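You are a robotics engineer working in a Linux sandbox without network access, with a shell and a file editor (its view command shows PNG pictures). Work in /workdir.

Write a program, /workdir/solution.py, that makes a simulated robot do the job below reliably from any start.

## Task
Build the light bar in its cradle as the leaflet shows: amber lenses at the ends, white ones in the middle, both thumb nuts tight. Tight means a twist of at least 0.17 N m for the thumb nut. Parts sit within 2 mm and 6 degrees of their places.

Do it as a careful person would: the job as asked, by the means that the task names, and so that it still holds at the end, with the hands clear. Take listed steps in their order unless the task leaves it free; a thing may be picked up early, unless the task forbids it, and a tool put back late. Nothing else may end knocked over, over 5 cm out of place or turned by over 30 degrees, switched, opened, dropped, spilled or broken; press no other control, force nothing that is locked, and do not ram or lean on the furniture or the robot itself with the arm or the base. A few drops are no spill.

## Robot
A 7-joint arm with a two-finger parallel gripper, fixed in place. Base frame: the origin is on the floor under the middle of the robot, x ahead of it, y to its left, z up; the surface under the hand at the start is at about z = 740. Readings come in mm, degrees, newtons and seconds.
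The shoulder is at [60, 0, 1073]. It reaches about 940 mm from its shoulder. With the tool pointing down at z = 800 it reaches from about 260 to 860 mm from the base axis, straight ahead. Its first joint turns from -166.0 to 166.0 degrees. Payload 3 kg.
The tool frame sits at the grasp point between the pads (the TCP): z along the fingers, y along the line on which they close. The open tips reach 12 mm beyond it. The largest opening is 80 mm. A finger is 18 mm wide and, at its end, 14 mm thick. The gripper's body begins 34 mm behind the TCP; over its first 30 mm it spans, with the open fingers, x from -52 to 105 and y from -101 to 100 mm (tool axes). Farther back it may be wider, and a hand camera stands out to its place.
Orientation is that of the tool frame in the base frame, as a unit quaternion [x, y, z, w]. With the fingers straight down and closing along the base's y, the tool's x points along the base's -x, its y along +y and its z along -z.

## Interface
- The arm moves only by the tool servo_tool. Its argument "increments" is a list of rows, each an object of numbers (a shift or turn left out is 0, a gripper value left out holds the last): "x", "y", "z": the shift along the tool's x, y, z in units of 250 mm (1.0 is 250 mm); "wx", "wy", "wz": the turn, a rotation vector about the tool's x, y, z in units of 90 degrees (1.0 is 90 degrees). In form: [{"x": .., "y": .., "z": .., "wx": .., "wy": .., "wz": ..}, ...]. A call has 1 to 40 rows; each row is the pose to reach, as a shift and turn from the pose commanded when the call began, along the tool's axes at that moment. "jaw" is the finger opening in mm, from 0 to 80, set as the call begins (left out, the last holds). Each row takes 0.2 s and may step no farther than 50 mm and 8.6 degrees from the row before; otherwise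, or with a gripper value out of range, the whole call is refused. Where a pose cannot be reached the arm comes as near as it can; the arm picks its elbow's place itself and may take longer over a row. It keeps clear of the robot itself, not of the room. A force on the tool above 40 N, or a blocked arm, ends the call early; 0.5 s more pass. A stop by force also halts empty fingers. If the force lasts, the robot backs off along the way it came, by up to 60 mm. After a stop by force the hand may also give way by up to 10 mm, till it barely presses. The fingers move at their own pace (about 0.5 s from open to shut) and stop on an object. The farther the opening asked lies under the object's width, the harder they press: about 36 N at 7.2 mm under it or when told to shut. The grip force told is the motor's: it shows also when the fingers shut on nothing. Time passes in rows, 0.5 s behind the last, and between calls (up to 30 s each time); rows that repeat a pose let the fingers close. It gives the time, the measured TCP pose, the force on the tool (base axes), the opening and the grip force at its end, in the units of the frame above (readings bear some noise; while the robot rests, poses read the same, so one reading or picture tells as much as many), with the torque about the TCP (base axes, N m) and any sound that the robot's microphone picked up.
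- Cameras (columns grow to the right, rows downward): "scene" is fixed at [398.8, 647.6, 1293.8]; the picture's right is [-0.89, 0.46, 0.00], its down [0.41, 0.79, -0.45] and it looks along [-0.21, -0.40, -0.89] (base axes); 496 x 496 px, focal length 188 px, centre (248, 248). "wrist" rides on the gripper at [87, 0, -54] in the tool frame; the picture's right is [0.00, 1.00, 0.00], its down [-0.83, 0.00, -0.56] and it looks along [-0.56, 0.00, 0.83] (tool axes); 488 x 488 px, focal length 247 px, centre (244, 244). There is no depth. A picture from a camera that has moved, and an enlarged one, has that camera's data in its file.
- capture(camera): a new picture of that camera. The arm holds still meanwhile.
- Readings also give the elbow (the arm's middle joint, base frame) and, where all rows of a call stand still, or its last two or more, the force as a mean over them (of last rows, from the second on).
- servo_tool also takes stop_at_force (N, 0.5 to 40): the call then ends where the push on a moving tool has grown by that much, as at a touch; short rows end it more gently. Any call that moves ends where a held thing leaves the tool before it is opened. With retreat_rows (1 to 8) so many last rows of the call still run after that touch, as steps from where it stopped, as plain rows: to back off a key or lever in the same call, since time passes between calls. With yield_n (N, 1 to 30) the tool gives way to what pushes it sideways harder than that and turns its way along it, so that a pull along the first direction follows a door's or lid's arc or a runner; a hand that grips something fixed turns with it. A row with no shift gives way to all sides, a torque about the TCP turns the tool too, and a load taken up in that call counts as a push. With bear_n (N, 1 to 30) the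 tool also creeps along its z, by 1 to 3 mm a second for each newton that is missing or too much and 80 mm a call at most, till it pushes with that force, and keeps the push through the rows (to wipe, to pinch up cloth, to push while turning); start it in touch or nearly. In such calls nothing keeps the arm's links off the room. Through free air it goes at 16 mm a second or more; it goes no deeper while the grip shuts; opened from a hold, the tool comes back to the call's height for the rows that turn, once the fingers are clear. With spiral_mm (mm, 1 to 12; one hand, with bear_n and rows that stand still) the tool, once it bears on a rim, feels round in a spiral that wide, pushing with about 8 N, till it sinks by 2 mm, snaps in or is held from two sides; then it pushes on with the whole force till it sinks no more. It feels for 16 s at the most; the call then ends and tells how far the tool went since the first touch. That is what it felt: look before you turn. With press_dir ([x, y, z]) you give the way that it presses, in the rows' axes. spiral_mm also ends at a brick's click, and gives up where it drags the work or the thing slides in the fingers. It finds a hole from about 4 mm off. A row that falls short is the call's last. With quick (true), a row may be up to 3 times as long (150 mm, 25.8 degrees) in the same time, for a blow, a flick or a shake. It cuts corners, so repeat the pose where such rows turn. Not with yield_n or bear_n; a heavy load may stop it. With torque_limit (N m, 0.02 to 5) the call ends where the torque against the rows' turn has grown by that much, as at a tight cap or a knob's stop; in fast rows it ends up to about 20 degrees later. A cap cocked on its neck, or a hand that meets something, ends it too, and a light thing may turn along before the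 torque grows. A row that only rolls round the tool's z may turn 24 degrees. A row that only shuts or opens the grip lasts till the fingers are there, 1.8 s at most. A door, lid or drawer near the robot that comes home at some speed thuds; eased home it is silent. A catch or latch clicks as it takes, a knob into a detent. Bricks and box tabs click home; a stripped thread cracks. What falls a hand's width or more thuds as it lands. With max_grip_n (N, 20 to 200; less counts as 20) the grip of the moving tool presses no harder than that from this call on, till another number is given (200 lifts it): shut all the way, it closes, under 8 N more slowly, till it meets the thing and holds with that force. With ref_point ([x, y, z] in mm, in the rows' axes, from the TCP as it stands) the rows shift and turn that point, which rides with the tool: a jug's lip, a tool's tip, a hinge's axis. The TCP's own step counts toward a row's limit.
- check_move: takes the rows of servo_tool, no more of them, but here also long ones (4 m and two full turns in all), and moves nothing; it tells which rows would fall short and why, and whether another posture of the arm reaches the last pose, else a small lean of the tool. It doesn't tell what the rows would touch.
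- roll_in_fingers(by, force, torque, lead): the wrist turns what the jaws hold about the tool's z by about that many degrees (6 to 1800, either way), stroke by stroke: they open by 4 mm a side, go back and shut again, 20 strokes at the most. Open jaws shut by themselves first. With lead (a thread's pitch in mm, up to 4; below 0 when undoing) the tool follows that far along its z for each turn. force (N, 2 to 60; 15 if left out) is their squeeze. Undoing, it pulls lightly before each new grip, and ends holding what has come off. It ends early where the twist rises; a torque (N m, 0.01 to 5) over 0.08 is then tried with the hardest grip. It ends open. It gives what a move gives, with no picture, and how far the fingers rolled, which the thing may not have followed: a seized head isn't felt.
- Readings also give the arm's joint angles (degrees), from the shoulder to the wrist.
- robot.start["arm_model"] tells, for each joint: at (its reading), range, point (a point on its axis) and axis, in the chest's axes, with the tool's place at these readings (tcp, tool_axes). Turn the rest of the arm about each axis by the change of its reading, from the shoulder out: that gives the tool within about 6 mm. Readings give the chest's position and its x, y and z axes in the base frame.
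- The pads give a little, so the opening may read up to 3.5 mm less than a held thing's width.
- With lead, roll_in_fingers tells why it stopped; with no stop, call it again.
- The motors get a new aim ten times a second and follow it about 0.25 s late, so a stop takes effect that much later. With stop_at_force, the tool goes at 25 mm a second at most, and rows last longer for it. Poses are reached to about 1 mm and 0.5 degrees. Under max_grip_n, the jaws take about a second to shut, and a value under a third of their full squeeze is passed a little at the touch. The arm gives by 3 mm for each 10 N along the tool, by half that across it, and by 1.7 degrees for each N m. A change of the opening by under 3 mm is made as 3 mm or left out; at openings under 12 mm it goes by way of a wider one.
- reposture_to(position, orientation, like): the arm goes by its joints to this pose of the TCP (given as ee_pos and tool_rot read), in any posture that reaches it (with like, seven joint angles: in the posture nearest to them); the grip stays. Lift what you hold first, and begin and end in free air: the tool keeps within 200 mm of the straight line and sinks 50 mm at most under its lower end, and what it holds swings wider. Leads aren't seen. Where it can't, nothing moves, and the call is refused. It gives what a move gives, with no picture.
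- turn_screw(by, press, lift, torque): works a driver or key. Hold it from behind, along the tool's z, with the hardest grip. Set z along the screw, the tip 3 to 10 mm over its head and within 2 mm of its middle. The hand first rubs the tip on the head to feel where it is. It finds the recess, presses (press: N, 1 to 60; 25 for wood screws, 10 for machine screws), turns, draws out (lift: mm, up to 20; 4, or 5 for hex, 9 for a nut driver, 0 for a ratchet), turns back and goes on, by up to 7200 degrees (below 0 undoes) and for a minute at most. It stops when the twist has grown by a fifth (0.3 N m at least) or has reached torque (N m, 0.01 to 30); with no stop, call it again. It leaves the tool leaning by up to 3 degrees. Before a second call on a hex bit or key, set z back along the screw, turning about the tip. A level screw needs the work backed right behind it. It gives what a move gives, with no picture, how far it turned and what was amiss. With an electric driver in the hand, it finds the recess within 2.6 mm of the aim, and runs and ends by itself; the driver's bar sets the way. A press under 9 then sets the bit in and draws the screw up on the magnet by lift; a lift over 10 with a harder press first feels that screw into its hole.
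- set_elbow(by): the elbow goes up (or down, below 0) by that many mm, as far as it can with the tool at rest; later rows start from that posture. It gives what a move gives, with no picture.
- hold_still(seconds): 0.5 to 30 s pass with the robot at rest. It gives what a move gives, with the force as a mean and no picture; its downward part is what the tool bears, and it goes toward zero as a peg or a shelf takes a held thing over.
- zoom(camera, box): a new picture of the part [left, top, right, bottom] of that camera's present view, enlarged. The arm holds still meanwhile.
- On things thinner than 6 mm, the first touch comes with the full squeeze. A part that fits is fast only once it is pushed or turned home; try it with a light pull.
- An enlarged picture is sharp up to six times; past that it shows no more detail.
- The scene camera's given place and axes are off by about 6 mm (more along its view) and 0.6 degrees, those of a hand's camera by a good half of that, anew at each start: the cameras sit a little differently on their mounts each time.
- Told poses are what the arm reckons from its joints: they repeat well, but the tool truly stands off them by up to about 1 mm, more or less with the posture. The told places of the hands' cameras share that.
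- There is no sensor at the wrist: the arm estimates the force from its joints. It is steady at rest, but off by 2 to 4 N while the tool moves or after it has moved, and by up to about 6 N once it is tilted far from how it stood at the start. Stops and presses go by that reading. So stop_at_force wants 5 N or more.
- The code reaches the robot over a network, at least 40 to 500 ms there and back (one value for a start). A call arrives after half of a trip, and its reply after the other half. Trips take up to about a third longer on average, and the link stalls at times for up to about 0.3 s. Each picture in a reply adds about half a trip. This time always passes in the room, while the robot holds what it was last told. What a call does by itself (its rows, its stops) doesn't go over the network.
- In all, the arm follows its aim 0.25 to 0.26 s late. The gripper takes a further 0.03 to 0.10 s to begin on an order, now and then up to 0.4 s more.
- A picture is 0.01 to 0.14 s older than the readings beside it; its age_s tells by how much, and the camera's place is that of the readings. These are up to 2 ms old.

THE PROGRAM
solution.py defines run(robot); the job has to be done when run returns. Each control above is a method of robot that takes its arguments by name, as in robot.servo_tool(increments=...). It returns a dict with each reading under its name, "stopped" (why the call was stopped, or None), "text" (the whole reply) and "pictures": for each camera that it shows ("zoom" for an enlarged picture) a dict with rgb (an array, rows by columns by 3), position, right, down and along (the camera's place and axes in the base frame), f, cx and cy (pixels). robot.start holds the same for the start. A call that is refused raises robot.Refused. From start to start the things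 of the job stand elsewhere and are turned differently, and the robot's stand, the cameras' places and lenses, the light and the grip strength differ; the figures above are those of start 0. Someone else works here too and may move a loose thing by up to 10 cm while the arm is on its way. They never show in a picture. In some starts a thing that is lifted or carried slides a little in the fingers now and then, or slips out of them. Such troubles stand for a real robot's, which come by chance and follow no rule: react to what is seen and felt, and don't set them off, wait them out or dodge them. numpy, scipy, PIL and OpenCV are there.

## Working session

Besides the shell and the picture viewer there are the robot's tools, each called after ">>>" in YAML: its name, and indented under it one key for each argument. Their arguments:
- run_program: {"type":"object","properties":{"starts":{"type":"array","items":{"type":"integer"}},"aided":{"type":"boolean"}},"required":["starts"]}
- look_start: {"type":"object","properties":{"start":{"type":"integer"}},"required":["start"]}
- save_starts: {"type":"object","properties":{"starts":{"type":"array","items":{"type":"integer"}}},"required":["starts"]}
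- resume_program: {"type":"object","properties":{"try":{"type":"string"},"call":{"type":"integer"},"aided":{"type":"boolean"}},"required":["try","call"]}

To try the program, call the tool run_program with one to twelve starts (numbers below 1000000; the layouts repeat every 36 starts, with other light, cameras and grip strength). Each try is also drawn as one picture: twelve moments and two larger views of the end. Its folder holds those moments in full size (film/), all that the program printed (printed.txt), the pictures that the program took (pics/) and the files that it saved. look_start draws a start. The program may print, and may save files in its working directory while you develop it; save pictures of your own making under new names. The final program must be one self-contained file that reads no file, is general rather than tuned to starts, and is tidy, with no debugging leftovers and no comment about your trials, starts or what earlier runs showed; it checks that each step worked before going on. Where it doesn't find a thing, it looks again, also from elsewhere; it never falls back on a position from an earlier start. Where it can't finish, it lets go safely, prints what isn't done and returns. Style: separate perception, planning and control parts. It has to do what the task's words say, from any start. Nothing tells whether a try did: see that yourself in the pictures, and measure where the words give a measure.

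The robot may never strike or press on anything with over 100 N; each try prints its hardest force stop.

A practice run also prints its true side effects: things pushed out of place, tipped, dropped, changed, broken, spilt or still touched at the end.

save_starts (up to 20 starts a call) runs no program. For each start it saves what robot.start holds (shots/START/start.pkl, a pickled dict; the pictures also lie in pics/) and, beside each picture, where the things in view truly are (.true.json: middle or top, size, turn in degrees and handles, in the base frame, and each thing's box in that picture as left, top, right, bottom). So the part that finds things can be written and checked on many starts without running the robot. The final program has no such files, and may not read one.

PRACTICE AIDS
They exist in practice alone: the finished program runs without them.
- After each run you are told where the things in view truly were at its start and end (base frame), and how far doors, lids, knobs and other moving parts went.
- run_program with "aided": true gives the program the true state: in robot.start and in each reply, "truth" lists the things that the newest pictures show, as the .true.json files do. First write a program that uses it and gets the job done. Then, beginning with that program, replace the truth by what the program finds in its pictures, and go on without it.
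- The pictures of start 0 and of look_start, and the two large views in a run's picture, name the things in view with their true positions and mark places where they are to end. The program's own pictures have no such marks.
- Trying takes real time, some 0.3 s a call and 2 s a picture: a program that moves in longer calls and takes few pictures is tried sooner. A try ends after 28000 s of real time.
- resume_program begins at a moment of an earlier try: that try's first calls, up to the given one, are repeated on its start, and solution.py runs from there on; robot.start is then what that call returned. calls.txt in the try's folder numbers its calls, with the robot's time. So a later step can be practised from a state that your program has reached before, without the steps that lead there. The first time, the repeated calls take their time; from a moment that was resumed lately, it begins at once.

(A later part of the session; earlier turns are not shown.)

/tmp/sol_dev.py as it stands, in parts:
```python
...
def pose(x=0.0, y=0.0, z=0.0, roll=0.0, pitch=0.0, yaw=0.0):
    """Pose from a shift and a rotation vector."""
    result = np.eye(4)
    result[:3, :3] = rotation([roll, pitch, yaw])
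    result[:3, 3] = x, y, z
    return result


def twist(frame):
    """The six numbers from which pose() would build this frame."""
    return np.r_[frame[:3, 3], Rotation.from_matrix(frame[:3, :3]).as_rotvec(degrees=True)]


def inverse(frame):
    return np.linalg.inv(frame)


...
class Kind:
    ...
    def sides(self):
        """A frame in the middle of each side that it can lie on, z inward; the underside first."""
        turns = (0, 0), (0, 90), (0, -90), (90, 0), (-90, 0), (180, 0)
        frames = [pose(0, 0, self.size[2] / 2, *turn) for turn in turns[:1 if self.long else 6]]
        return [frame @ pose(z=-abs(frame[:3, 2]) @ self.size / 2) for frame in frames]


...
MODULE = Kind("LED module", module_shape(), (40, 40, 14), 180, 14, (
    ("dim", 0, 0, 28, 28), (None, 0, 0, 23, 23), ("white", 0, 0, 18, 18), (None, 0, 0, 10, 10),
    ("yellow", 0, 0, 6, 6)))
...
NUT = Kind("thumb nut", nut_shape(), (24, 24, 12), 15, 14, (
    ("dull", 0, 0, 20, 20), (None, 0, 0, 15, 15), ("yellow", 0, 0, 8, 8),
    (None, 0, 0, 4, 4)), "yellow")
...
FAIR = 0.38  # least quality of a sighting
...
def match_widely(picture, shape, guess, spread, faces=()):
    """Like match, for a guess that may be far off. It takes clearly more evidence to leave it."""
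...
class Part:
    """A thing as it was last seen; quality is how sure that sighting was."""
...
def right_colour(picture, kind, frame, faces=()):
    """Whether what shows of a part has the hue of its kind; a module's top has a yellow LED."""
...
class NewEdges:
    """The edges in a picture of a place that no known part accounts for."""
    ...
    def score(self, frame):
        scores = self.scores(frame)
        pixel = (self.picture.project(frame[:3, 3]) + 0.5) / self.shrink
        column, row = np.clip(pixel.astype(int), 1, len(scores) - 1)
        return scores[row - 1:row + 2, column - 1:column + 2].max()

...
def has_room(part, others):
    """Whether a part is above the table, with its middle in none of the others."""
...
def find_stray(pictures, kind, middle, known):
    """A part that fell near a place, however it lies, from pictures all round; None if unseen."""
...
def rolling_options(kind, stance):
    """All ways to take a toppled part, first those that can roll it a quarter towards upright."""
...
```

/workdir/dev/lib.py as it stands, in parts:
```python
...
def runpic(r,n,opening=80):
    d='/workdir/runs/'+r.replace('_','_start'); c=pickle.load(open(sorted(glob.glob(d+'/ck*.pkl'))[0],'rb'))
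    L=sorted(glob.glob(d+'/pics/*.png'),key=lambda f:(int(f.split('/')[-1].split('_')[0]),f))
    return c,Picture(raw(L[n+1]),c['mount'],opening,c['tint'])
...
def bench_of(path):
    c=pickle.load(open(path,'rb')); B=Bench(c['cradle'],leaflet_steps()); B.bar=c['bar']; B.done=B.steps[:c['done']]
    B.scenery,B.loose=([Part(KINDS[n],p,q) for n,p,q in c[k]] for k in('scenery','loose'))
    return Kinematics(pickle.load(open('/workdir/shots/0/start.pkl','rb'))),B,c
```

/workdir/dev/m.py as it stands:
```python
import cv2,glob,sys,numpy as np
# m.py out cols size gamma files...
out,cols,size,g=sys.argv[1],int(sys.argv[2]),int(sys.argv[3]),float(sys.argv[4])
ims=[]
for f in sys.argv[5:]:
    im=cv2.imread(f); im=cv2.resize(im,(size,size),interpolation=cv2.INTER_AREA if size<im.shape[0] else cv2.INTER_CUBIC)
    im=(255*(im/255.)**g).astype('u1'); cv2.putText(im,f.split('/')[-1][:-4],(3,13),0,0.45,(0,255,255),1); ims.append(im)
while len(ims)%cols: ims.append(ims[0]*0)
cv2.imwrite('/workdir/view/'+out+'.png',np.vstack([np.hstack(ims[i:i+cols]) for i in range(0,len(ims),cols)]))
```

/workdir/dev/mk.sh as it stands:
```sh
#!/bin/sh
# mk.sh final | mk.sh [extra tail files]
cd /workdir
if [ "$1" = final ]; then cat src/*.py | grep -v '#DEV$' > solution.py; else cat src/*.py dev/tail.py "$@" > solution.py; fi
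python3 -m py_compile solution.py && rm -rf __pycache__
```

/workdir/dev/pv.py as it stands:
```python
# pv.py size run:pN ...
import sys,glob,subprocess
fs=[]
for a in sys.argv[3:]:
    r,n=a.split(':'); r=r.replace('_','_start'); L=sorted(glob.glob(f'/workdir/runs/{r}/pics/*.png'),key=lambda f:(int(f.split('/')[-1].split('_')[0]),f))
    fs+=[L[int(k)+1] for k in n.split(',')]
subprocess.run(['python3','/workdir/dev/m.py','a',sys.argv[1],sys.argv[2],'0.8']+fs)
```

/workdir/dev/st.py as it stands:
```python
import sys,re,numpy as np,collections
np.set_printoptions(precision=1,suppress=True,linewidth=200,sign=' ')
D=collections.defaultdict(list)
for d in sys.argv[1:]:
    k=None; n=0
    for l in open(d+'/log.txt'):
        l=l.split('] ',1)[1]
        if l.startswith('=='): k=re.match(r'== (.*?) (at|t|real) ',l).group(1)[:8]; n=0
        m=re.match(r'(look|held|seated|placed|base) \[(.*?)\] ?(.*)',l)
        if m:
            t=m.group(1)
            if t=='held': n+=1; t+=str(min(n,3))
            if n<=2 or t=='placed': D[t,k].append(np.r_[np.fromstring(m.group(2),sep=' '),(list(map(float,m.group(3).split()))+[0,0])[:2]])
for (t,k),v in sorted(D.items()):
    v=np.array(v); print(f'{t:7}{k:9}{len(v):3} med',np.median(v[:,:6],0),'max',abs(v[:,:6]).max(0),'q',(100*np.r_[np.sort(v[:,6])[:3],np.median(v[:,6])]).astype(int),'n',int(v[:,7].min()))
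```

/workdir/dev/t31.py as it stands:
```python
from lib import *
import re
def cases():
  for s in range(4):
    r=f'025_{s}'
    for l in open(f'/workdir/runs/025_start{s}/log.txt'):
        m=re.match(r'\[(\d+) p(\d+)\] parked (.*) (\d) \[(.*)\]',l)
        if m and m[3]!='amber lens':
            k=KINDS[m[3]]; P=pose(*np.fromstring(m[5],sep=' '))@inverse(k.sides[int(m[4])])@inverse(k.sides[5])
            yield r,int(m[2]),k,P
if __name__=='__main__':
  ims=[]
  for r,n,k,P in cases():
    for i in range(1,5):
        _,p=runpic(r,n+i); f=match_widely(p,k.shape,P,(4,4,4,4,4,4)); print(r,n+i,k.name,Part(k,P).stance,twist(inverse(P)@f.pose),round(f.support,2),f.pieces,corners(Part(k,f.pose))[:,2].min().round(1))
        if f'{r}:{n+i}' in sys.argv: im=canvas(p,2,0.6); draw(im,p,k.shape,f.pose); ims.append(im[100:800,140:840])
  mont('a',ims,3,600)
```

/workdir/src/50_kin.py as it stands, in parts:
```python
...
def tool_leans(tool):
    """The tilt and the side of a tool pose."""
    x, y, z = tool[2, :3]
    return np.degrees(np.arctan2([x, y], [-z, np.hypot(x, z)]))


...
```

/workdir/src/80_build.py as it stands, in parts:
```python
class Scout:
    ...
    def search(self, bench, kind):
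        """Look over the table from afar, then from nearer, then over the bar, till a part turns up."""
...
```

```bash
cd /workdir/runs; for s in 1 11; do echo "--- $s"; grep -v -E "\] (leaflet|bench|stray|bar|base|held) " 026_start$s/log.txt | awk '/== reflector at \+45/||/== white lens at \+45/||/== end block/||/== window/{p=1} /== reflector at \+97/||/== amber/||/== thumb/{p=0} p' | cut -c1-200 | head -70; done
```

```text
--- 1
[182 p71] == reflector at +45 mm t 392.4 real 640
[185 p72] look [ 0.03  0.2   0.27 -0.01 -0.08  0.16] 0.74 67
[185 p72] grasp [191.58 769.44] 781 leans [ 0. -0.] 56 7 False
[187 p72]     shut [191.5, 769.2, 754.6] F [1.8, -1.1, 2.5] w 41.6 30.4 
[194 p74] !! DROP reflector 15 {'([-45.0, 0.0, 42.0], 45.0, 0)', '([54.0, 85.0, 1.0], -42.0, 180)'}
[194 p74] !! trouble the part slipped out of the fingers
[196 p75] placed [ 0.85  0.95 -1.06  0.09  1.77  0.14] 0.4 58
[196 p75] !! look again
[199 p76] placed [-1.2  -2.02 -5.2  -1.94 -0.73 -0.01] 0.48 57
[332 p123] == white lens at +45 mm t 730.5 real 1074
[335 p124] look [ 0.12 -0.33  0.29 -0.02 -0.03 -0.31] 0.77 66
[335 p124] grasp [559.21 117.53] 513 leans [ 0. -0.] 56 7 False
[337 p124]     shut [559.6, 117.6, 757.1] F [1.2, 0.1, 1.4] w 41.3 30.1 
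[343 p126] !! DROP white lens 10 {'([57.0, -12.0, 50.0], 132.0, 161)', '([-45.0, -0.0, 52.0], 135.0, 0)'}
[343 p126] !! trouble the part slipped out of the fingers
[345 p127] placed [-0.66 -3.02  9.78  0.71  0.24 -2.75] 0.27 66
[345 p127] !! look again
[348 p128] placed [-0.99  0.04 -0.7  -0.1  -0.03  0.29] 0.09 66
[348 p128] !! look again
[352 p129] placed [ 2.25 -0.23 -4.51  3.28 -1.11 -0.18] 0.29 66
[364 p136] !! seek [421.68 482.01] None
[370 p139] !! seek [427.68 512.01] None
[376 p142] !! seek [355.7 429.9] (array([358.44, 421.13, 798.22]), 160)
[379 p143] look [0.15 1.46 0.75 0.19 0.08 0.07] 0.58 43
[379 p143] grasp [358.15 421.69] 516 leans [-10.  -0.] 56 440 True
[381 p143]     shut [366.6, 412.4, 813.0] F [1.3, 0.2, 3.0] w 40.9 28.3 
[381 p143] !! park [293.98 303.49 761.3 ]
[388 p145] look [-15.96  -1.89  -8.63   1.81  -1.59   0.16] 0.32 27
[388 p145] !! no approach True [291.64 305.44 761.    84.75  35.76  35.76]
[397 p150] look [-0.66  0.05 -0.21 -0.01 -0.02 -0.16] 0.74 66
[397 p150] grasp [278.91 317.86] 386 leans [-0.  0.] 56 7 False
[399 p150]     shut [279.1, 317.3, 757.3] F [0.8, -0.5, 1.9] w 41.3 29.9 
[402 p151]     in [358.3, 437.2, 806.6] F [1.2, -0.1, 1.5] w 41.3 29.8 
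[403 p152] seated [-0.06 -0.03 -2.72  0.02  0.08  0.29]
[405 p153] placed [-0.69 -0.26 -6.13 -0.06  0.88 -0.1 ] 0.64 66
[416 p157] == end block at -137 mm t 944.1 real 1387
[420 p158] look [ 0.51 -0.18  0.6  -0.03 -0.22 -0.37] 0.77 47
[420 p158] grasp [472.37 301.29] 511 leans [0. 0.] 62 7 False
[422 p158]     shut [472.7, 301.2, 766.3] F [0.9, 0.6, 2.2] w 47.6 30.6 
[425 p159]     in [230.7, 565.7, 796.5] F [1.4, 0.0, 3.1] w 47.6 30.9 stopped in row 11:
[426 p160] seated [0.31 0.44 0.51 0.27 0.11 0.26]
[428 p161] placed [ 0.09  0.16  0.06 -0.07  0.06 -0.02] 0.72 31
[428 p161] == end block at +137 mm t 975.2 real 1423
[431 p162] look [-0.21 -0.04  0.34  0.02  0.01 -0.1 ] 0.68 42
[431 p162] grasp [356.43 531.74] 609 leans [10. -0.] 62 26 False
[433 p162]     shut [357.3, 532.2, 770.2] F [0.8, -0.7, 1.5] w 47.2 31.7 
[436 p163]     in [424.3, 370.8, 800.2] F [1.4, -0.4, 1.9] w 47.2 30.9 stopped in row 11:
[437 p164] seated [ 0.47 -0.09  0.03  0.   -0.05 -0.31]
[439 p165] placed [ 0.4  -0.1   0.06  0.06  0.19 -0.29] 0.65 33
[439 p165] == window cover t 996.4 real 1449
[442 p166] placed [ 0.16  0.2  -0.24 -0.11  0.13 -0.49] 0.67 28
[442 p166] placed [ 0.2   0.79  0.11 -0.14  0.23  0.38] 0.66 23
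[442 p166] placed [-0.52  0.92  0.44 -0.25 -0.26 -0.92] 0.71 70
[442 p166] placed [ 0.05 -0.34 -5.96 -0.32 -0.07 -0.2 ] 0.73 70
[442 p166] placed [0.66 0.28 0.75 0.07 0.42 0.29] 0.69 70
[442 p166] placed [-0.38  0.36  0.97  0.09  0.29  0.15] 0.69 60
[442 p166] placed [ 0.06  0.31  0.71 -0.25  0.05 -0.15] 0.84 54
[445 p167] look [ 0.54  0.1  -0.62  0.03  0.04  0.05] 0.85 76
[445 p167] grasp [431.09 564.31] 675 leans [ 0. -4.] 70 27 False
[447 p167]     shut [431.3, 564.2, 771.7] F [0.7, -0.4, 3.2] w 56.7 32.4 
[451 p168]     in [327.0, 469.3, 802.8] F [-0.6, -2.4, 5.9] w 56.3 32.4 
[452 p169] seated [ 0.07  0.22  0.31 -0.13  0.09 -0.1 ]
[454 p170] placed [ 0.14  0.32 -0.31 -0.15 -0.07 -0.1 ] 0.87 70
--- 11
[116 p49] == reflector at +45 mm t 244.1 real 419
[119 p50] look [-0.23 -0.46 -0.11  0.11 -0.03  0.13] 0.85 63
[119 p50] grasp [373.78 344.3 ] 466 leans [ 0. -0.] 56 7 False
[121 p50]     shut [374.1, 344.3, 754.1] F [1.3, -1.5, 0.3] w 41.5 25.9 
[124 p51]     in [462.2, 105.2, 793.3] F [-0.1, 0.1, 2.1] w 41.5 25.4 stopped in row 7: 
[125 p52] seated [ 0.01  0.03 -0.28  0.07 -0.11 -0.24]
[127 p53] placed [-0.7  -0.14  0.24  0.08  0.28 -0.1 ] 0.77 63
[161 p65] == white lens at +45 mm t 336.8 real 547
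[165 p66] look [-0.37 -0.67  0.06 -0.01 -0.04 -0.26] 0.81 66
[165 p66] grasp [ 544.75 -286.29] 563 leans [-0. -0.] 56 7 False
[167 p66]     shut [544.4, -286.4, 756.7] F [1.3, 0.6, 1.2] w 41.2 24.3 
[170 p67]     in [462.4, 105.9, 809.1] F [0.3, -1.4, 2.5] w 41.2 23.8 stopped in row 8: 
[171 p68] seated [-0.    0.23  0.33 -0.02 -0.26  0.02]
[173 p69] placed [-0.12  0.21 -0.27  0.13  0.09 -0.16] 0.74 66
[186 p73] == end block at -137 mm t 395.2 real 623
[189 p74] look [ 0.47  0.1   0.53  0.01  0.23 -1.48] 0.67 47
[189 p74] grasp [ 502.36 -164.39] 472 leans [ 0. -0.] 62 7 False
[191 p74]     shut [502.7, -164.4, 766.3] F [-0.5, 0.0, 3.1] w 47.6 24.8 
[197 p76] !! DROP end block 0 {'([231.0, -61.0, 12.0], 163.0, 0)', '([-137.0, -0.0, 42.0], -91.0, 0)'}
[197 p76] !! trouble the part slipped out of the fingers
[199 p77] placed [ 0.13 -0.43  0.07  0.15  0.15 -0.29] 0.78 29
[199 p77] == end block at +137 mm t 417.5 real 650
[202 p78] look [ 0.64 -0.18  0.26 -0.02  0.1   0.26] 0.69 42
[202 p78] grasp [401.12 -80.82] 351 leans [10. -0.] 62 19 False
[204 p78]     shut [400.0, -80.7, 765.9] F [0.9, 0.1, 2.6] w 47.7 26.3 
[211 p80] !! DROP end block 35 {'([-137.0, -0.0, 42.0], -91.0, 0)', '([312.0, 36.0, 5.0], -176.0, 90)'}
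[211 p80] !! trouble the part slipped out of the fingers
[213 p81] placed [-1.89  3.04  2.88  0.01 -1.8   0.15] 0.46 37
[213 p81] !! look again
[216 p82] placed [-7.42 -0.75 -6.86 -1.47 -2.61 -0.75] 0.35 28
[216 p82] !! look again
[220 p83] placed [ 2.35 -0.19  0.38 -0.98  3.12  0.39] 0.47 43
[220 p83] == window cover t 454.7 real 692
[223 p84] placed [-1.33 -1.48  7.15 -1.22  0.56 -0.85] 0.43 27
[224 p85] placed [-5.89 -0.21 -6.88 -1.54 -1.86 -0.83] 0.35 19
[224 p85] !! look again
[227 p86] placed [ 1.45 -0.45  0.23  0.34  1.11  0.13] 0.3 42
[227 p86] !! look again
[231 p87] placed [ 2.44 -0.17  0.79 -0.76  3.21  0.33] 0.49 45
[231 p87] placed [-0.01 -0.58  0.18 -0.11  0.16 -0.35] 0.74 22
[231 p87] placed [ 0.04 -0.92 -0.12 -0.09 -0.11 -0.12] 0.75 68
[231 p87] placed [-0.13  0.03  0.59 -0.24  0.03 -0.23] 0.77 70
[231 p87] placed [-0.35 -0.77  0.05  0.09  0.05  0.1 ] 0.75 66
[231 p87] placed [-0.48 -0.07  0.75 -0.16  0.11  0.25] 0.75 64
[231 p87] placed [-0.07  0.81 -0.01  0.71  0.41  0.1 ] 0.89 62
[235 p88] look [-0.29  0.    0.37  0.01 -0.06  0.04] 0.89 74
[235 p88] grasp [604.07 188.83] 576 leans [-0.  0.] 70 7 False
[237 p88]     shut [603.6, 188.9, 771.4] F [0.9, 0.6, 0.8] w 55.9 26.2 
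[241 p89]     in [462.3, 149.7, 802.2] F [-1.1, -0.2, 8.1] w 55.9 25.9 
[242 p90] seated [ 0.16  0.27 -0.12  0.12  0.11  0.03]
[244 p91] placed [ 0.16  0.54 -0.54  0.41  0.12 -0.01] 0.87 69
```

```bash
cd /workdir/runs && python3 ../dev/st.py 024_start* | grep -E "^(placed|seated|base)"; echo; python3 - <<'E'
import glob,re,numpy as np,collections
D=collections.defaultdict(list)
for d in sorted(glob.glob('/workdir/runs/02[0-4]_start*')):
    try: L=open(d+'/log.txt').read().split('\n')
    except: continue
    k=None
    for i,l in enumerate(L):
        if '] ==' in l: k=l.split('== ')[1][:8]
        m=re.search(r'placed \[(.*?)\] (\S+) (\d+)',l)
        if m and 'seated' in L[i-1]: D[k].append((float(m.group(2)),round(np.fromstring(m.group(1),sep=' ')[2],1)))
for k,v in D.items(): print(k,len(v),sorted(x[0] for x in v)[:8],sorted(float(x[1]) for x in v)[:4],sorted(float(x[1]) for x in v)[-4:])
E
```

```text
base   amber le  24 med [-0.   0.3  0.1  0.   0.   0. ] max [ 0.7  1.   0.4  0.   0.   0.7] q [ 60  65  66  76] n 54
base   reflecto  48 med [-0.   0.1  0.1  0.   0.   0. ] max [ 0.5  0.5  0.2  0.   0.   0.3] q [ 72  76  77  85] n 25
base   white le  24 med [-0.1  0.3  0.1  0.   0.  -0.1] max [ 0.6  0.8  0.2  0.   0.   0.3] q [ 61  61  66  76] n 44
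placed LED modu  57 med [-0.   0.1  0.4  0.1  0.  -0. ] max [ 4.2  4.3  8.8  4.1  1.3  9.7] q [ 32  33  33  85] n 36
placed amber le  24 med [-0.   0.3  0.   0.   0.   0. ] max [ 0.8  1.2  0.3  0.2  0.3  0.6] q [ 71  71  72  82] n 63
placed driver b  12 med [-0.   0.5  0.2  0.1 -0.   0.1] max [ 0.4  0.7  0.5  0.2  0.2  0.3] q [ 86  89  89  95] n 55
placed end bloc  22 med [-0.1  0.1  0.2 -0.  -0.  -0.1] max [ 0.6  0.7  0.6  0.2  0.3  0.5] q [ 62  65  66  73] n 27
placed heat sin  12 med [-0.2  0.3  0.2  0.1  0.1  0. ] max [ 0.5  0.6  0.7  0.6  0.2  0.1] q [ 82  85  86  89] n 134
placed reflecto  48 med [-0.   0.2  0.3  0.   0.1 -0.1] max [ 1.1  0.9  0.8  0.3  0.2  0.8] q [ 68  70  71  78] n 55
placed thumb nu 120 med [ 0.  -0.4  2.2  0.1  0.   0. ] max [ 0.9  1.5  6.6  0.8  0.8  5.9] q [ 65  66  66  81] n 52
placed white le  24 med [-0.2  0.1  0.   0.1  0.  -0. ] max [ 0.7  1.3  0.5  0.3  0.3  0.9] q [ 67  69  71  81] n 60
placed window c  80 med [ 0.1  0.3  0.5 -0.1  0.  -0. ] max [ 1.   1.   1.5  0.8  0.6  0.7] q [ 52  59  63  74] n 18
seated LED modu  43 med [ 0.   0.1  0.3  0.1  0.  -0. ] max [ 1.1  0.6  0.9  0.5  2.1  0.5] q [ 0  0  0  0] n 0
seated amber le  24 med [-0.   0.3  0.2 -0.  -0.  -0. ] max [ 0.5  0.7  1.1  0.3  0.4  0.5] q [ 0  0  0  0] n 0
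seated driver b  12 med [-0.2  0.2  0.   0.   0.  -0. ] max [ 0.7  0.8  0.3  0.1  0.2  0.4] q [ 0  0  0  0] n 0
seated end bloc  20 med [ 0.   0.2  0.2  0.1 -0.  -0. ] max [ 0.6  0.5  0.6  0.4  0.4  0.9] q [ 0  0  0  0] n 0
seated heat sin  12 med [ 0.1  0.1 -0.  -0.1 -0.2 -0. ] max [ 0.9  0.6  5.4  0.6  0.4  0.1] q [ 0  0  0  0] n 0
seated reflecto  47 med [-0.1  0.1 -0.2  0.1  0.  -0.1] max [ 1.3  1.6  1.9  0.4  0.3  0.6] q [ 0  0  0  0] n 0
seated thumb nu  20 med [ 0.1 -0.1  6.2 -0.  -0.1  0. ] max [ 0.8  0.5  9.4  0.3  0.4  0.9] q [ 0  0  0  0] n 0
seated white le  24 med [-0.1  0.3  0.2  0.1 -0.  -0. ] max [ 0.8  0.7  1.6  0.7  0.5  0.3] q [ 0  0  0  0] n 0
seated window c  10 med [ 0.1  0.4  0.1  0.1  0.  -0.2] max [ 0.6  0.7  0.5  0.7  0.1  0.3] q [ 0  0  0  0] n 0

heat sin 23 [0.82, 0.82, 0.85, 0.85, 0.86, 0.86, 0.87, 0.87] [-0.6, -0.2, -0.2, -0.2] [0.4, 0.4, 0.5, 0.7]
driver b 24 [0.86, 0.89, 0.89, 0.89, 0.91, 0.92, 0.93, 0.93] [-0.1, -0.1, -0.0, 0.0] [0.4, 0.4, 0.4, 0.5]
LED modu 94 [0.41, 0.71, 0.75, 0.77, 0.77, 0.77, 0.78, 0.78] [-0.4, -0.3, -0.3, -0.3] [1.2, 1.2, 1.4, 1.9]
reflecto 85 [0.68, 0.69, 0.69, 0.7, 0.7, 0.71, 0.71, 0.71] [-0.2, 0.0, 0.0, -0.0] [0.7, 0.7, 0.7, 0.8]
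amber le 39 [0.68, 0.69, 0.71, 0.71, 0.72, 0.72, 0.73, 0.74] [-0.4, -0.3, -0.2, -0.2] [0.2, 0.2, 0.3, 0.4]
white le 41 [0.67, 0.69, 0.71, 0.72, 0.72, 0.72, 0.75, 0.75] [-0.4, -0.4, -0.3, -0.2] [0.3, 0.3, 0.3, 0.5]
end bloc 31 [0.62, 0.64, 0.64, 0.65, 0.66, 0.66, 0.67, 0.68] [0.0, 0.0, 0.0, 0.0] [0.5, 0.5, 0.6, 0.6]
window c 14 [0.84, 0.84, 0.84, 0.84, 0.85, 0.85, 0.85, 0.85] [-0.8, -0.7, -0.5, -0.4] [0.0, 0.1, 0.1, 0.3]
thumb nu 27 [0.72, 0.72, 0.72, 0.74, 0.75, 0.75, 0.75, 0.76] [5.6, 5.8, 5.9, 5.9] [6.5, 6.6, 6.6, 6.6]
```

```bash
cd /workdir/runs && for s in 0 6; do echo "--- $s"; grep -E '!!|==' 026_start$s/log.txt | cut -c1-170 | head -34; done
```

```text
--- 0
[26 p17] == heat sink t 35.2 real 186
[37 p20] !! DROP heat sink 56 {'([-14.0, -122.0, 13.0], -42.0, 118)'}
[37 p20] !! trouble the part slipped out of the fingers
[50 p27] !! seek [333.12 315.37] None
[56 p30] !! seek [127.12 485.37] None
[62 p33] !! seek [278.3 440.4] None
[148 p94] !! seek [602.97 453.19] None
[154 p97] !! seek [322.37 287.92] None
[160 p100] !! seek [362.1  296.55] None
[166 p103] !! seek [ 71.45 687.71] None
[172 p106] !! seek [522.05 397.24] None
[178 p109] !! seek [326.51 468.1 ] None
[184 p112] !! seek [227.48 567.05] None
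[190 p115] !! seek [425.55 369.15] None
[191 p115] == end real 1492
--- 6
[26 p17] == heat sink t 35.4 real 211
[38 p20] !! DROP heat sink 9 {'([-0.0, -27.0, 44.0], 55.0, 13)'}
[38 p20] !! trouble the part slipped out of the fingers
[40 p21] !! look again
[43 p22] !! look again
[59 p30] !! seek [530.92 -27.88] (array([ 455.23, -169.64,  767.81]), 14)
[71 p34] == driver block t 183.2 real 409
[82 p38] == LED module at -97 mm t 209.2 real 442
[88 p39] !! stop [-201.77    8.45   31.57   -0.12    0.12   72.37] ['ee_pos: [674.1, 31.9, 806.2]', 'force: [-0.5, 1.1, -0.1]', 'torque: [-0.27, 0.24, -0.03]', 'gripper_w
[88 p39] !! trouble the part slipped out of the fingers
[106 p47] == LED module at -45 mm t 259.2 real 503
[117 p50] !! DROP LED module 35 {'([-80.0, -62.0, 1.0], -68.0, 176)', '([-97.0, -1.0, 30.0], 45.0, 0)'}
[117 p50] !! trouble the part slipped out of the fingers
[119 p51] !! look again
[122 p52] !! look again
[138 p60] !! seek [ 487.6 -122.5] None
[149 p64] == LED module at +45 mm t 363.0 real 681
[160 p68] == LED module at +97 mm t 386.4 real 707
[248 p129] !! seek [ 497.18 -493.25] None
[256 p132] !! seek [ 653.66 -153.87] None
[262 p135] !! seek [572.12  37.52] None
[274 p138] !! seek [ 510.31 -453.78] (array([ 546.75, -442.66,  783.54]), 90)
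[274 p138] !! no approach False [ 551.81 -447.49  783.53  -97.46   69.21  118.41]
[280 p142] !! no approach False [ 551.81 -447.49  783.53  -97.46   69.21  118.41]
[285 p146] !! no approach False [ 551.81 -447.49  783.53  -97.46   69.21  118.41]
[290 p150] !! trouble no LED module can be got at
[296 p154] !! no approach False [ 551.81 -447.49  783.53  -97.46   69.21  118.41]
[301 p158] !! no approach False [ 551.81 -447.49  783.53  -97.46   69.21  118.41]
[306 p162] !! no approach False [ 551.81 -447.49  783.53  -97.46   69.21  118.41]
[311 p166] !! trouble no LED module can be got at
[317 p170] !! no approach False [ 551.81 -447.49  783.53  -97.46   69.21  118.41]
[322 p174] !! no approach False [ 551.81 -447.49  783.53  -97.46   69.21  118.41]
[327 p178] !! no approach False [ 551.81 -447.49  783.53  -97.46   69.21  118.41]
[332 p182] !! trouble no LED module can be got at
```

```bash
cd /workdir/runs && echo "--- 3"; grep -v -E "\] (leaflet|bench|stray|bar|base) " 026_start3/log.txt | awk '/== end block/{p=1} p' | cut -c1-130 | grep -v -E "shut|look \[" | head -70
```

```text
--- 3
[244 p96] == end block at -137 mm t 586.4 real 877
[247 p97] grasp [688.63  53.15] 631 leans [0. 0.] 62 7 False
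[256 p99] !! DROP end block 5 {'([-97.0, -15.0, 70.0], -138.0, 90)', '([220.0, 171.0, 12.0], 165.0, 0)'}
[256 p99] !! trouble the part slipped out of the fingers
[258 p100] placed [-1.81 -1.01  0.85  0.97  0.43 -0.41] 0.32 33
[258 p100] !! look again
[261 p101] placed [ 5.78  2.35  3.25 -4.2   2.65  0.04] 0.38 46
[261 p101] !! look again
[265 p102] placed [-6.78 -1.04 -8.08 -0.69 -1.91 -0.17] 0.52 44
[277 p109] !! seek [265.65 370.34] None
[289 p112] !! seek [485.65 580.34] (array([534.6 , 592.27, 760.37]), 30)
[293 p113] grasp [638.9  326.74] 665 leans [-0. -0.] 36 32 False
[295 p113] !! park [620.11 301.65 740.19]
[297 p114] held [ 0.03  0.24  0.22  0.05  0.1  -0.33] 0.86 42
[302 p115] grasp [620.39 301.06] 636 leans [ 0. -0.] 62 7 False
[310 p117] !! DROP end block 54 {'([-73.0, 68.0, 18.0], 127.0, 90)', '([-97.0, -15.0, 70.0], -142.0, 90)'}
[310 p117] !! trouble the part slipped out of the fingers
[323 p124] !! seek [364.26 453.39] (array([359.65, 461.85, 765.  ]), 90)
[326 p125] grasp [345.82 451.18] 534 leans [-25.   0.] 36 64 True
[328 p125] !! park [333.84 616.42 739.88]
[330 p126] held [-0.41 -0.09 -0.2  -0.18  1.09 -0.73] 0.78 40
[335 p127] grasp [327.44 616.66] 672 leans [ 0. -0.] 62 7 False
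[343 p129] !! DROP end block 18 {'([-96.0, -16.0, 70.0], -138.0, 90)', '([-168.0, 59.0, 14.0], 65.0, 90)'}
[343 p129] !! trouble the part slipped out of the fingers
[345 p130] placed [ 3.5   2.71  0.91 -5.57  0.02  0.59] 0.36 33
[345 p130] !! look again
[348 p131] placed [ 5.8   3.82  3.08 -5.42  3.11 -1.08] 0.35 45
[348 p131] !! look again
[352 p132] placed [-3.14  0.4   3.61  1.48 -1.25  0.  ] 0.42 46
[364 p139] !! seek [282.36 536.11] (array([285.21, 522.59, 759.72]), 90)
[367 p140] grasp [269.6  530.92] 571 leans [ 4. -0.] 49 385 True
[369 p140] !! park [240.16 653.58 750.83]
[371 p141] held [ 0.35 -0.39  0.62 -0.8  -1.27  5.02] 0.55 34
[380 p143] !! no approach True [238.39 653.26 749.54  59.22  72.36  -9.07]
[392 p150] !! seek [253.22 639.19] (array([253.62, 640.65, 751.92]), 90)
[395 p151] grasp [265.33 628.69] 661 leans [45. -2.] 62 132 True
[397 p151] !! park [234.86 658.88 739.82]
[399 p152] held [-0.18  0.68 -0.57  0.07 -0.91  0.05] 0.54 30
[404 p153] grasp [234.26 645.58] 669 leans [ 0. -0.] 62 7 False
[408 p154] held [-0.34 -0.15  0.21 -0.08  0.04  0.02] 0.62 47
[409 p154]     in [265.7, 458.1, 796.4] F [0.1, -0.7, -0.6] w 47.5 32.1 stopped in row 11:
[410 p155] held [-0.01 -0.    0.09  0.05  0.18 -0.  ] 0.14 28
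[410 p155] held [-23.18   1.45  -0.72  -3.98 -20.83  -0.44] 0.37 18
[410 p155] seated [-22.82   1.35  -0.36  -3.87 -20.89  -0.67]
[410 p155] !! not in
[410 p155] !! park [149.93 432.63 739.95]
[412 p156] held [ 1.94  3.63 -7.66  4.07 -3.94  1.12] 0.37 38
[417 p157] grasp [148.38 411.85] 421 leans [0. 0.] 62 7 False
[421 p158] held [ 0.08  0.18  0.16 -0.21 -0.19 -0.18] 0.6 47
[422 p158]     in [265.1, 458.3, 796.6] F [0.2, 0.8, -1.1] w 47.5 32.0 stopped in row 11:
[423 p159] held [-0.04 -0.03  0.14 -0.05  0.16 -0.02] 0.16 27
[423 p159] held [12.27  2.66  3.78 -5.33 26.76 11.2 ] 0.34 12
[424 p159] !! trouble the part is not seen in the fingers
[424 p159] !! park [185.32 538.69 739.89]
[426 p160] held [ 0.03  0.02  0.02  0.07 -0.16 -0.14] 0.54 47
[430 p160] == end real 1638
```

```bash
cd /workdir/runs && echo "--- 7"; grep -v -E "\] (leaflet|bench|stray|bar|base) " 026_start7/log.txt | awk '/DROP window/{p=1} p' | cut -c1-150 | grep -v -E "shut" | head -24;  echo "--- 10"; grep -v -E "\] (leaflet|bench|stray|bar|base) " 026_start10/log.txt | awk '/DROP thumb/{p=1} p' | cut -c1-150 | head -24
```

```text
--- 7
[354 p131] !! DROP window cover 18 {'([-41.0, 126.0, 12.0], 148.0, 180)'}
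[354 p131] !! trouble the part slipped out of the fingers
[356 p132] placed [ 2.01 -0.03 -1.96 -1.06  0.05 -0.07] 0.53 85
[356 p132] == thumb nut at -137 mm t 785.6 real 1133
[359 p133] look [ 0.31  0.37  0.73 -0.02 -0.02 -0.  ] 0.82 54
[359 p133] grasp [601.26 343.03] 641 leans [0. 0.] 37 7 False
[367 p135] !! DROP thumb nut 42 {'([-123.0, 67.0, -1.0], -127.0, 180)'}
[367 p135] !! trouble the part slipped out of the fingers
[377 p140] look [ 0.29 -3.34  0.34 -0.03 -0.01 -0.  ] 0.13 54
[377 p140] !! no approach True [392.82 495.5  740.04  -0.03   0.03  14.18]
[386 p145] look [-0.99 -1.17  0.8   0.02  0.02  0.  ] 0.09 56
[386 p145] !! no approach True [392.77 495.57 739.9    0.01   0.    14.18]
[395 p150] look [-0.98 -1.64 -0.05  0.03 -0.01  0.  ] 0.14 56
[395 p150] !! no approach True [392.66 495.24 739.89   0.01   0.02  14.18]
[401 p154] !! trouble no thumb nut can be got at
[410 p159] look [ 1.55  1.11 -0.77 -0.   -0.02  0.  ] 0.15 55
[410 p159] !! no approach True [392.93 495.52 739.92   0.     0.01  14.18]
[419 p164] look [-1.9  -1.06  0.51  0.01 -0.    0.  ] 0.1 56
[419 p164] !! no approach True [392.73 495.22 739.89   0.     0.01  14.18]
[428 p169] look [ 3.2   0.76  0.08  0.01  0.05 -0.  ] 0.11 55
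[428 p169] !! no approach True [392.86 495.56 739.94   0.02  -0.    14.18]
[434 p173] !! trouble no thumb nut can be got at
[443 p178] look [-0.62 -1.83 -0.23  0.05 -0.04  0.  ] 0.11 54
[443 p178] !! no approach True [392.95 495.43 739.97  -0.    -0.    14.18]
--- 10
[294 p111] !! DROP thumb nut 42 {'([207.0, 161.0, -1.0], 62.0, 0)', '([-137.0, 78.0, 5.0], -143.0, 90)'}
[294 p111] !! trouble the part slipped out of the fingers
[307 p118] !! seek [501.1 274.9] (array([539.56, 286.67, 751.38]), 90)
[310 p119] look [ 0.33  0.25  0.34 -1.86 -0.93  0.01] 0.57 50
[310 p119] grasp [536.38 291.37] 558 leans [-16.   1.] 26 389 True
[312 p119]     shut [542.0, 289.2, 756.5] F [2.4, -0.9, 3.3] w 11.8 35.3 
[312 p119] !! park [557.28 329.26 751.85]
[314 p120] held [-0.57  0.25 -1.09 -1.69  0.16 -0.  ] 0.66 47
[319 p121] look [ 1.54  1.06  0.52 -1.02 -1.37  2.68] 0.53 53
[319 p121] grasp [559.06 330.34] 598 leans [3. 1.] 26 376 True
[321 p121]     shut [563.5, 325.9, 754.4] F [2.1, -1.3, 3.6] w 11.8 35.4 
[321 p121] !! park [561.52 331.02 751.85]
[323 p122] held [ 0.38 -0.05 -0.01 -0.86 -1.43  0.  ] 0.57 51
[328 p123] look [-1.61 -0.05  0.51 -0.53 -1.55  0.  ] 0.62 52
[328 p123] grasp [562.89 329.88] 601 leans [-0.  2.] 26 375 True
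[330 p123]     shut [563.3, 324.2, 756.5] F [0.1, -1.8, 2.6] w 11.8 34.7 
[330 p123] !! park [561.52 331.02 751.85]
[332 p124] held [ 4.12  2.94 -0.68 -2.05 -0.27  0.64] 0.53 47
[337 p125] look [-1.2  -1.37  0.62  0.19 -2.51 -0.  ] 0.58 52
[337 p125] grasp [564.46 330.92] 603 leans [0. 3.] 26 376 True
[339 p125]     shut [564.7, 325.3, 756.1] F [1.8, -2.1, 2.7] w 11.8 34.1 
[339 p125] !! park [561.52 331.02 751.85]
[341 p126] held [-2.87 -0.   -0.74 -1.05 -0.92 -2.08] 0.57 50
[346 p127] look [-1.42 -2.17  0.64  0.1  -2.15  0.01] 0.63 52
```

```bash
cd /workdir/runs && python3 - <<'E'
import glob,re,collections
C=collections.Counter(); N=collections.Counter()
for d in sorted(glob.glob('/workdir/runs/0*_start*')):
    try: L=open(d+'/log.txt').read().split('\n')
    except: continue
    k=None
    for i,l in enumerate(L):
        if '] ==' in l: k=l.split('== ')[1][:8]; N[k]+=1
        if 'slipped out' in l and 'DROP' not in L[i-1]: C[k]+=1
for k in N: print(k,C[k],N[k])
E
cd /workdir; python3 dev/pv.py 3 400 026_6:54,58,59,60 026_6:138 026_3:112
```

```text
heat sin 1 83
end real 0 71
driver b 1 59
LED modu 12 234
reflecto 6 220
amber le 3 104
white le 1 106
end bloc 5 97
window c 0 47
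thumb nu 2 83
```

View /workdir/view/a.png

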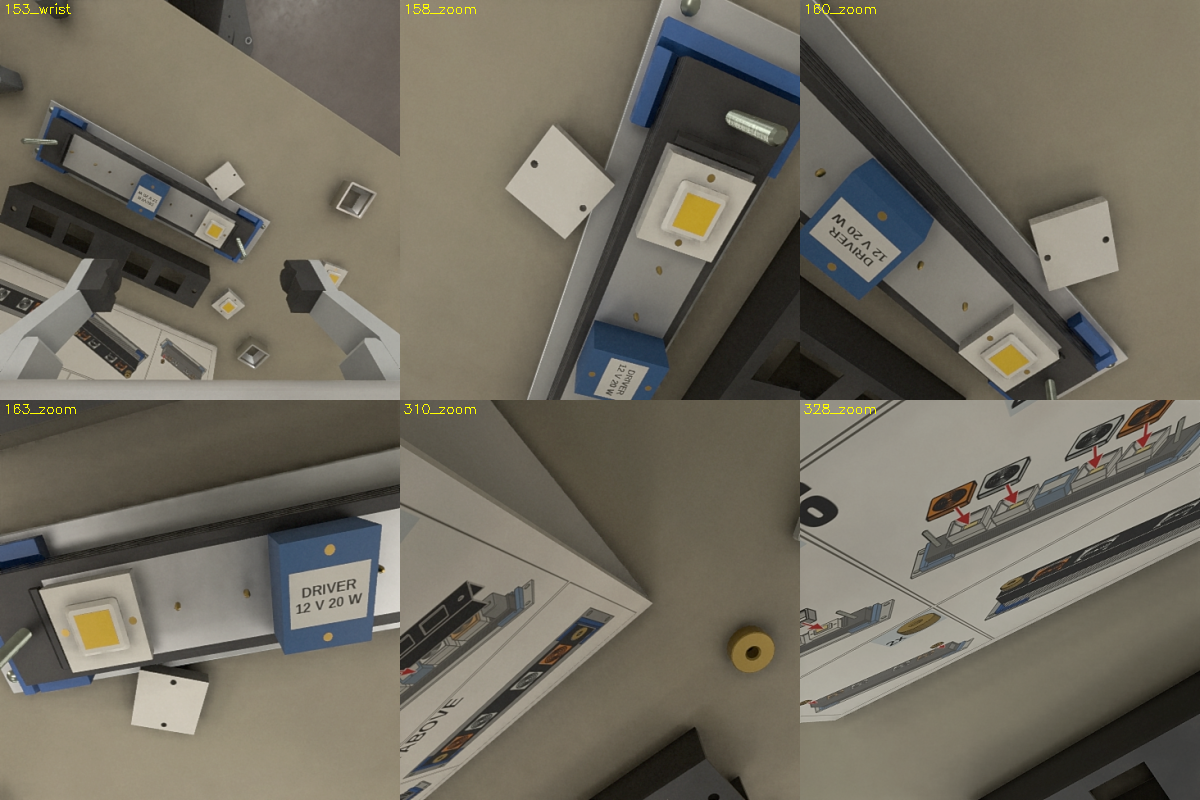

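```bash
cd /workdir/dev && cat t33.py; sed -n 1,200p lib.py | grep -A8 -E "def (runpic|bench_of)"; ls ../runs/026_start6/*.pkl
```

```text
from lib import *
from t31 import cases
cv2.setNumThreads(1)
C=pickle.load(open('stray.pkl','rb'))
for r,n,k,P in cases():
    if lean(P)>5: c=transform(P,(0,0,k.size[2]/2)); C.append((r,n+1,glob.glob('/workdir/runs/'+r.replace('_','_start')+'/ck*')[0],k.name,np.r_[c[:2],770],(0,c,0,round(lean(P))),0))
def f(i):
    r,n,ck,name,mid,t,_=C[i]; K,B,c=bench_of(ck); k=KINDS[name]; P=[runpic(r,m)[1] for m in (n,n+1)]; N=[]; sol_dev.note=lambda *a:N.append(a); t0=time.time()
    p=find_stray(P,k,mid,B.built+[q for q in B.loose if q.quality>FAIR and not(t and gap(q.pose,pose(*t[1]))<40)])
    s=f'{i} {r} {n} {name[:9]:9} true '+(f'z{t[1][2]-740:.0f} t{t[3]}' if t else '-')+f' {time.time()-t0:.0f}s '
    if p is None: return s+('MISS' if t else 'ok none')
    c=transform(p.pose,(0,0,k.size[2]/2)); sup=[np.array(a[2]) for a in N if a[0]=='stray' and np.allclose(a[1],twist(p.pose))][:1]
    good=t and np.linalg.norm(c-t[1])<4 and (abs(lean(p.pose)-t[3])<8 or k in(BLOCK,NUT) and abs(180-lean(p.pose)-t[3])<8)
    return s+('ok ' if good else 'BAD ')+f'{c-(t[1] if t else 0)} lean {lean(p.pose):.0f} {sup}'
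if __name__=='__main__':
  with multiprocessing.Pool(2) as pool:
    for s in pool.imap(f,[int(a) for a in sys.argv[1:]] or range(len(C))): print(s,flush=True)
def runpic(r,n,opening=80):
    d='/workdir/runs/'+r.replace('_','_start'); c=pickle.load(open(sorted(glob.glob(d+'/ck*.pkl'))[0],'rb'))
    L=sorted(glob.glob(d+'/pics/*.png'),key=lambda f:(int(f.split('/')[-1].split('_')[0]),f))
    return c,Picture(raw(L[n+1]),c['mount'],opening,c['tint'])
KINDS={k.name:k for k in LOOSE_KINDS+(LEAFLET,SURROUNDINGS)}
def bench_of(path):
    c=pickle.load(open(path,'rb')); B=Bench(c['cradle'],leaflet_steps()); B.bar=c['bar']; B.done=B.steps[:c['done']]
    B.scenery,B.loose=([Part(KINDS[n],p,q) for n,p,q in c[k]] for k in('scenery','loose'))
    return Kinematics(pickle.load(open('/workdir/shots/0/start.pkl','rb'))),B,c
../runs/026_start6/ck026.pkl
../runs/026_start6/ck071.pkl
../runs/026_start6/ck082.pkl
../runs/026_start6/ck106.pkl
../runs/026_start6/ck149.pkl
../runs/026_start6/ck160.pkl
```

```bash
cd /workdir/dev && ./mk.sh && cat > /tmp/a.py <<'E'
from lib import *
K,B,c=bench_of('../runs/026_start6/ck106.pkl'); P=[runpic('026_6',m)[1] for m in (58,59,60)]
k=MODULE; mid=np.array([487.6,-122.5,770]); known=B.built+[q for q in B.loose if q.quality>FAIR]
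T=pose(482,-85,748)@pose(yaw=-68)@pose(roll=180)@pose(z=-7)
V=[NewEdges(p,k,mid,known) for p in P]
for yaw in 0,90:
  for p,v in zip(P,V):
    f=match_widely(p,k.shape,T@pose(yaw=yaw),(3,3,3,4,4,5)); print(twist(inverse(T)@f.pose),f.support,f.pieces,v.score(f.pose),right_colour(p,k,f.pose),has_room(Part(k,f.pose),known))
print(find_stray(P,k,mid,known))
E
PYTHONPATH=. python3 /tmp/a.py; grep -E "^\[1[23][0-9] " ../runs/026_start6/log.txt | grep bench | cut -c1-900
```

```text
[132 p57] bench [('reflector', 664.0, 201.0, 0.98), ('reflector', 783.0, 64.0, 0.97), ('reflector', 801.0, -111.0, 0.94), ('reflector', 559.0, 90.0, 0.83), ('white lens', 400.0, -531.0, 1.02), ('amber lens', 182.0, -321.0, 0.99), ('amber lens', 230.0, -556.0, 0.89), ('white lens', 211.0, -469.0, 0.97), ('end block', 280.0, -332.0, 0.85), ('thumb nut', 428.0, -454.0, 0.87), ('end block', 210.0, -225.0, 0.92), ('thumb nut', 321.0, -406.0, 0.98), ('window cover', 532.0, -270.0, 0.71), ('LED module', 689.0, -131.0, 1.1), ('LED module', 681.0, 43.0, 1.09), ('white lens', 484.0, -85.0, 0.65)]Traceback (most recent call last):
  File "/tmp/a.py", line 1, in <module>
    from lib import *
  File "/workdir/dev/lib.py", line 4, in <module>
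    from sol_dev import *
  File "/tmp/sol_dev.py", line 11, in <module>
    import cv2
ModuleNotFoundError: No module named 'cv2'
```

```bash
cd /workdir/dev && cat > /tmp/a.py <<'E'
from lib import *
for s in range(1,6):
    o=rolling_options(NUT,s); print(s,len(o),[(round(x.cost),round(x.width),tool_leans(inverse(NUT.sides[s])@x.tool).round()[0]) for x in o[:9]])
E
PYTHONPATH=.:$PYTHONPATH python3 /tmp/a.py | sed 's/np.float64//g'; cat ../src/50_kin.py | sed -n 1,40p; grep -h -E "grasp|park|==" ../runs/025_start*/log.txt | grep -A6 -i nut | cut -c1-120 | head -20; cat e8.py
```

```text
1 182 [(90, 23, (55.0)), (116, 23, (55.0)), (124, 23, (50.0)), (140, 23, (55.0)), (152, 23, (50.0)), (182, 23, (45.0)), (217, 23, (45.0)), (218, 23, (50.0)), (255, 23, (40.0))]
2 182 [(90, 23, (55.0)), (116, 23, (55.0)), (124, 23, (50.0)), (140, 23, (55.0)), (152, 23, (50.0)), (182, 23, (45.0)), (217, 23, (45.0)), (218, 23, (50.0)), (255, 23, (40.0))]
3 182 [(90, 23, (55.0)), (116, 23, (55.0)), (124, 23, (50.0)), (140, 23, (55.0)), (152, 23, (50.0)), (182, 23, (45.0)), (217, 23, (45.0)), (218, 23, (50.0)), (255, 23, (40.0))]
4 182 [(90, 23, (55.0)), (116, 23, (55.0)), (124, 23, (50.0)), (140, 23, (55.0)), (152, 23, (50.0)), (182, 23, (45.0)), (217, 23, (45.0)), (218, 23, (50.0)), (255, 23, (40.0))]
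5 52 [(489, 23, (55.0)), (489, 23, (55.0)), (489, 23, (55.0)), (489, 23, (55.0)), (605, 23, (50.0)), (605, 23, (50.0)), (605, 23, (50.0)), (605, 23, (50.0)), (761, 23, (45.0))]

# ======================================================================================
# Planning
# ======================================================================================

SWINGS = 0, 15, -15, 30, -30  # of the elbow, from upright


def tool_pose(position, yaw, tilt=0.0, side=0.0):
    """The tool pointing down. At yaw 0 the camera is on the -x side.

    Tilt lifts the camera; side lifts one finger above the other.
    """
    return pose(*position, yaw=yaw) @ pose(roll=side) @ pose(pitch=180 + tilt)


def tool_leans(tool):
    """The tilt and the side of a tool pose."""
    x, y, z = tool[2, :3]
    return np.degrees(np.arctan2([x, y], [-z, np.hypot(x, z)]))


class Kinematics:
    """The arm's own model, used to choose postures that stay clear of the joint limits."""

    def __init__(self, start):
        model = start["arm_model"]
        chest = pose(*start["chest position"])
        chest[:3, :3] = np.transpose(start["chest axes"])
        self.zero = np.array(model["at"], float)
        self.low, self.high = np.array(model["range"], float).T
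        self.points = transform(chest, model["point"])
        self.axes = np.array(model["axis"]) @ chest[:3, :3].T
        tool = pose(*model["tcp"])
        tool[:3, :3] = np.transpose(model["tool_axes"])
        self.tool = chest @ tool
        self.shoulder, elbow, wrist = self.points[[0, 3, 5]]
        self.stretch = np.linalg.norm(elbow - self.shoulder) + np.linalg.norm(wrist - elbow)
        self.wrist = transform(inverse(self.tool), wrist)

[93 p33] parked thumb nut 5 [585.65 337.03 740.     0.     0.     0.16]
[112 p38] grasp [585.65 337.03] 625 leans [50.  0.] 37 643 True
[115 p39] !! park [584.7  331.39 751.76]
[118 p39] parked thumb nut 1 [584.99 329.48 740.     0.     0.   -89.92]
[27 p17] == heat sink t 28.4 real 67
[34 p19] grasp [559.14 117.71] 513 leans [50. -0.] 56 480 True
[37 p20] !! park [527.06 102.93 761.47]
[40 p20] parked white lens 1 [ 527.02  102.19  740.     -0.     -0.   -134.92]
[59 p25] grasp [522.43  97.58] 473 leans [55.  0.] 56 78 True
[62 p26] !! park [503.34  79.27 740.47]

import os
START=int(os.getcwd().split('start')[-1])
def topple(b,kind,times):
    part,_=b.approach(kind); part.pose=part.levelled().pose@kind.sides[5]; ml=b.measure_load; b.measure_load=lambda: None
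    for i in range(times):
        g=b.grasp_for(part)
        if not g: note('!! no grasp'); break
        b.hover(g,55); b.eye.close(corners(part,25)); b.pick(part,g); b.eye.robot.capture(camera='scene'); b.park(); part=b.bench.loose[-1]
        note('parked',kind.name,part.stance,twist(part.floor))
        for turn,dx in (90,0),(-90,0),(0,60),(180,-60):
            b.scout.go_above(b.bench,pose(*rotation([0,0,b.kinematics.polar(part.floor)[1]])[:,0]*-dx)@part.floor,70,turn); b.eye.close(corners(part,14)); note('view')
    b.measure_load=ml; part.quality=0.4
def run(robot):
    b=Builder(Proxy(robot)); b.bench=b.scout.explore(list(b.todo)); checkpoint(b)
    for kind in {0:(BLOCK,NUT),1:(WHITE_LENS,DRIVER),2:(MODULE,REFLECTOR),3:(AMBER_LENS,BLOCK)}[START%4]:
        try: topple(b,kind,2)
        except Trouble as t: note('!! trouble',t); b.let_go()
```

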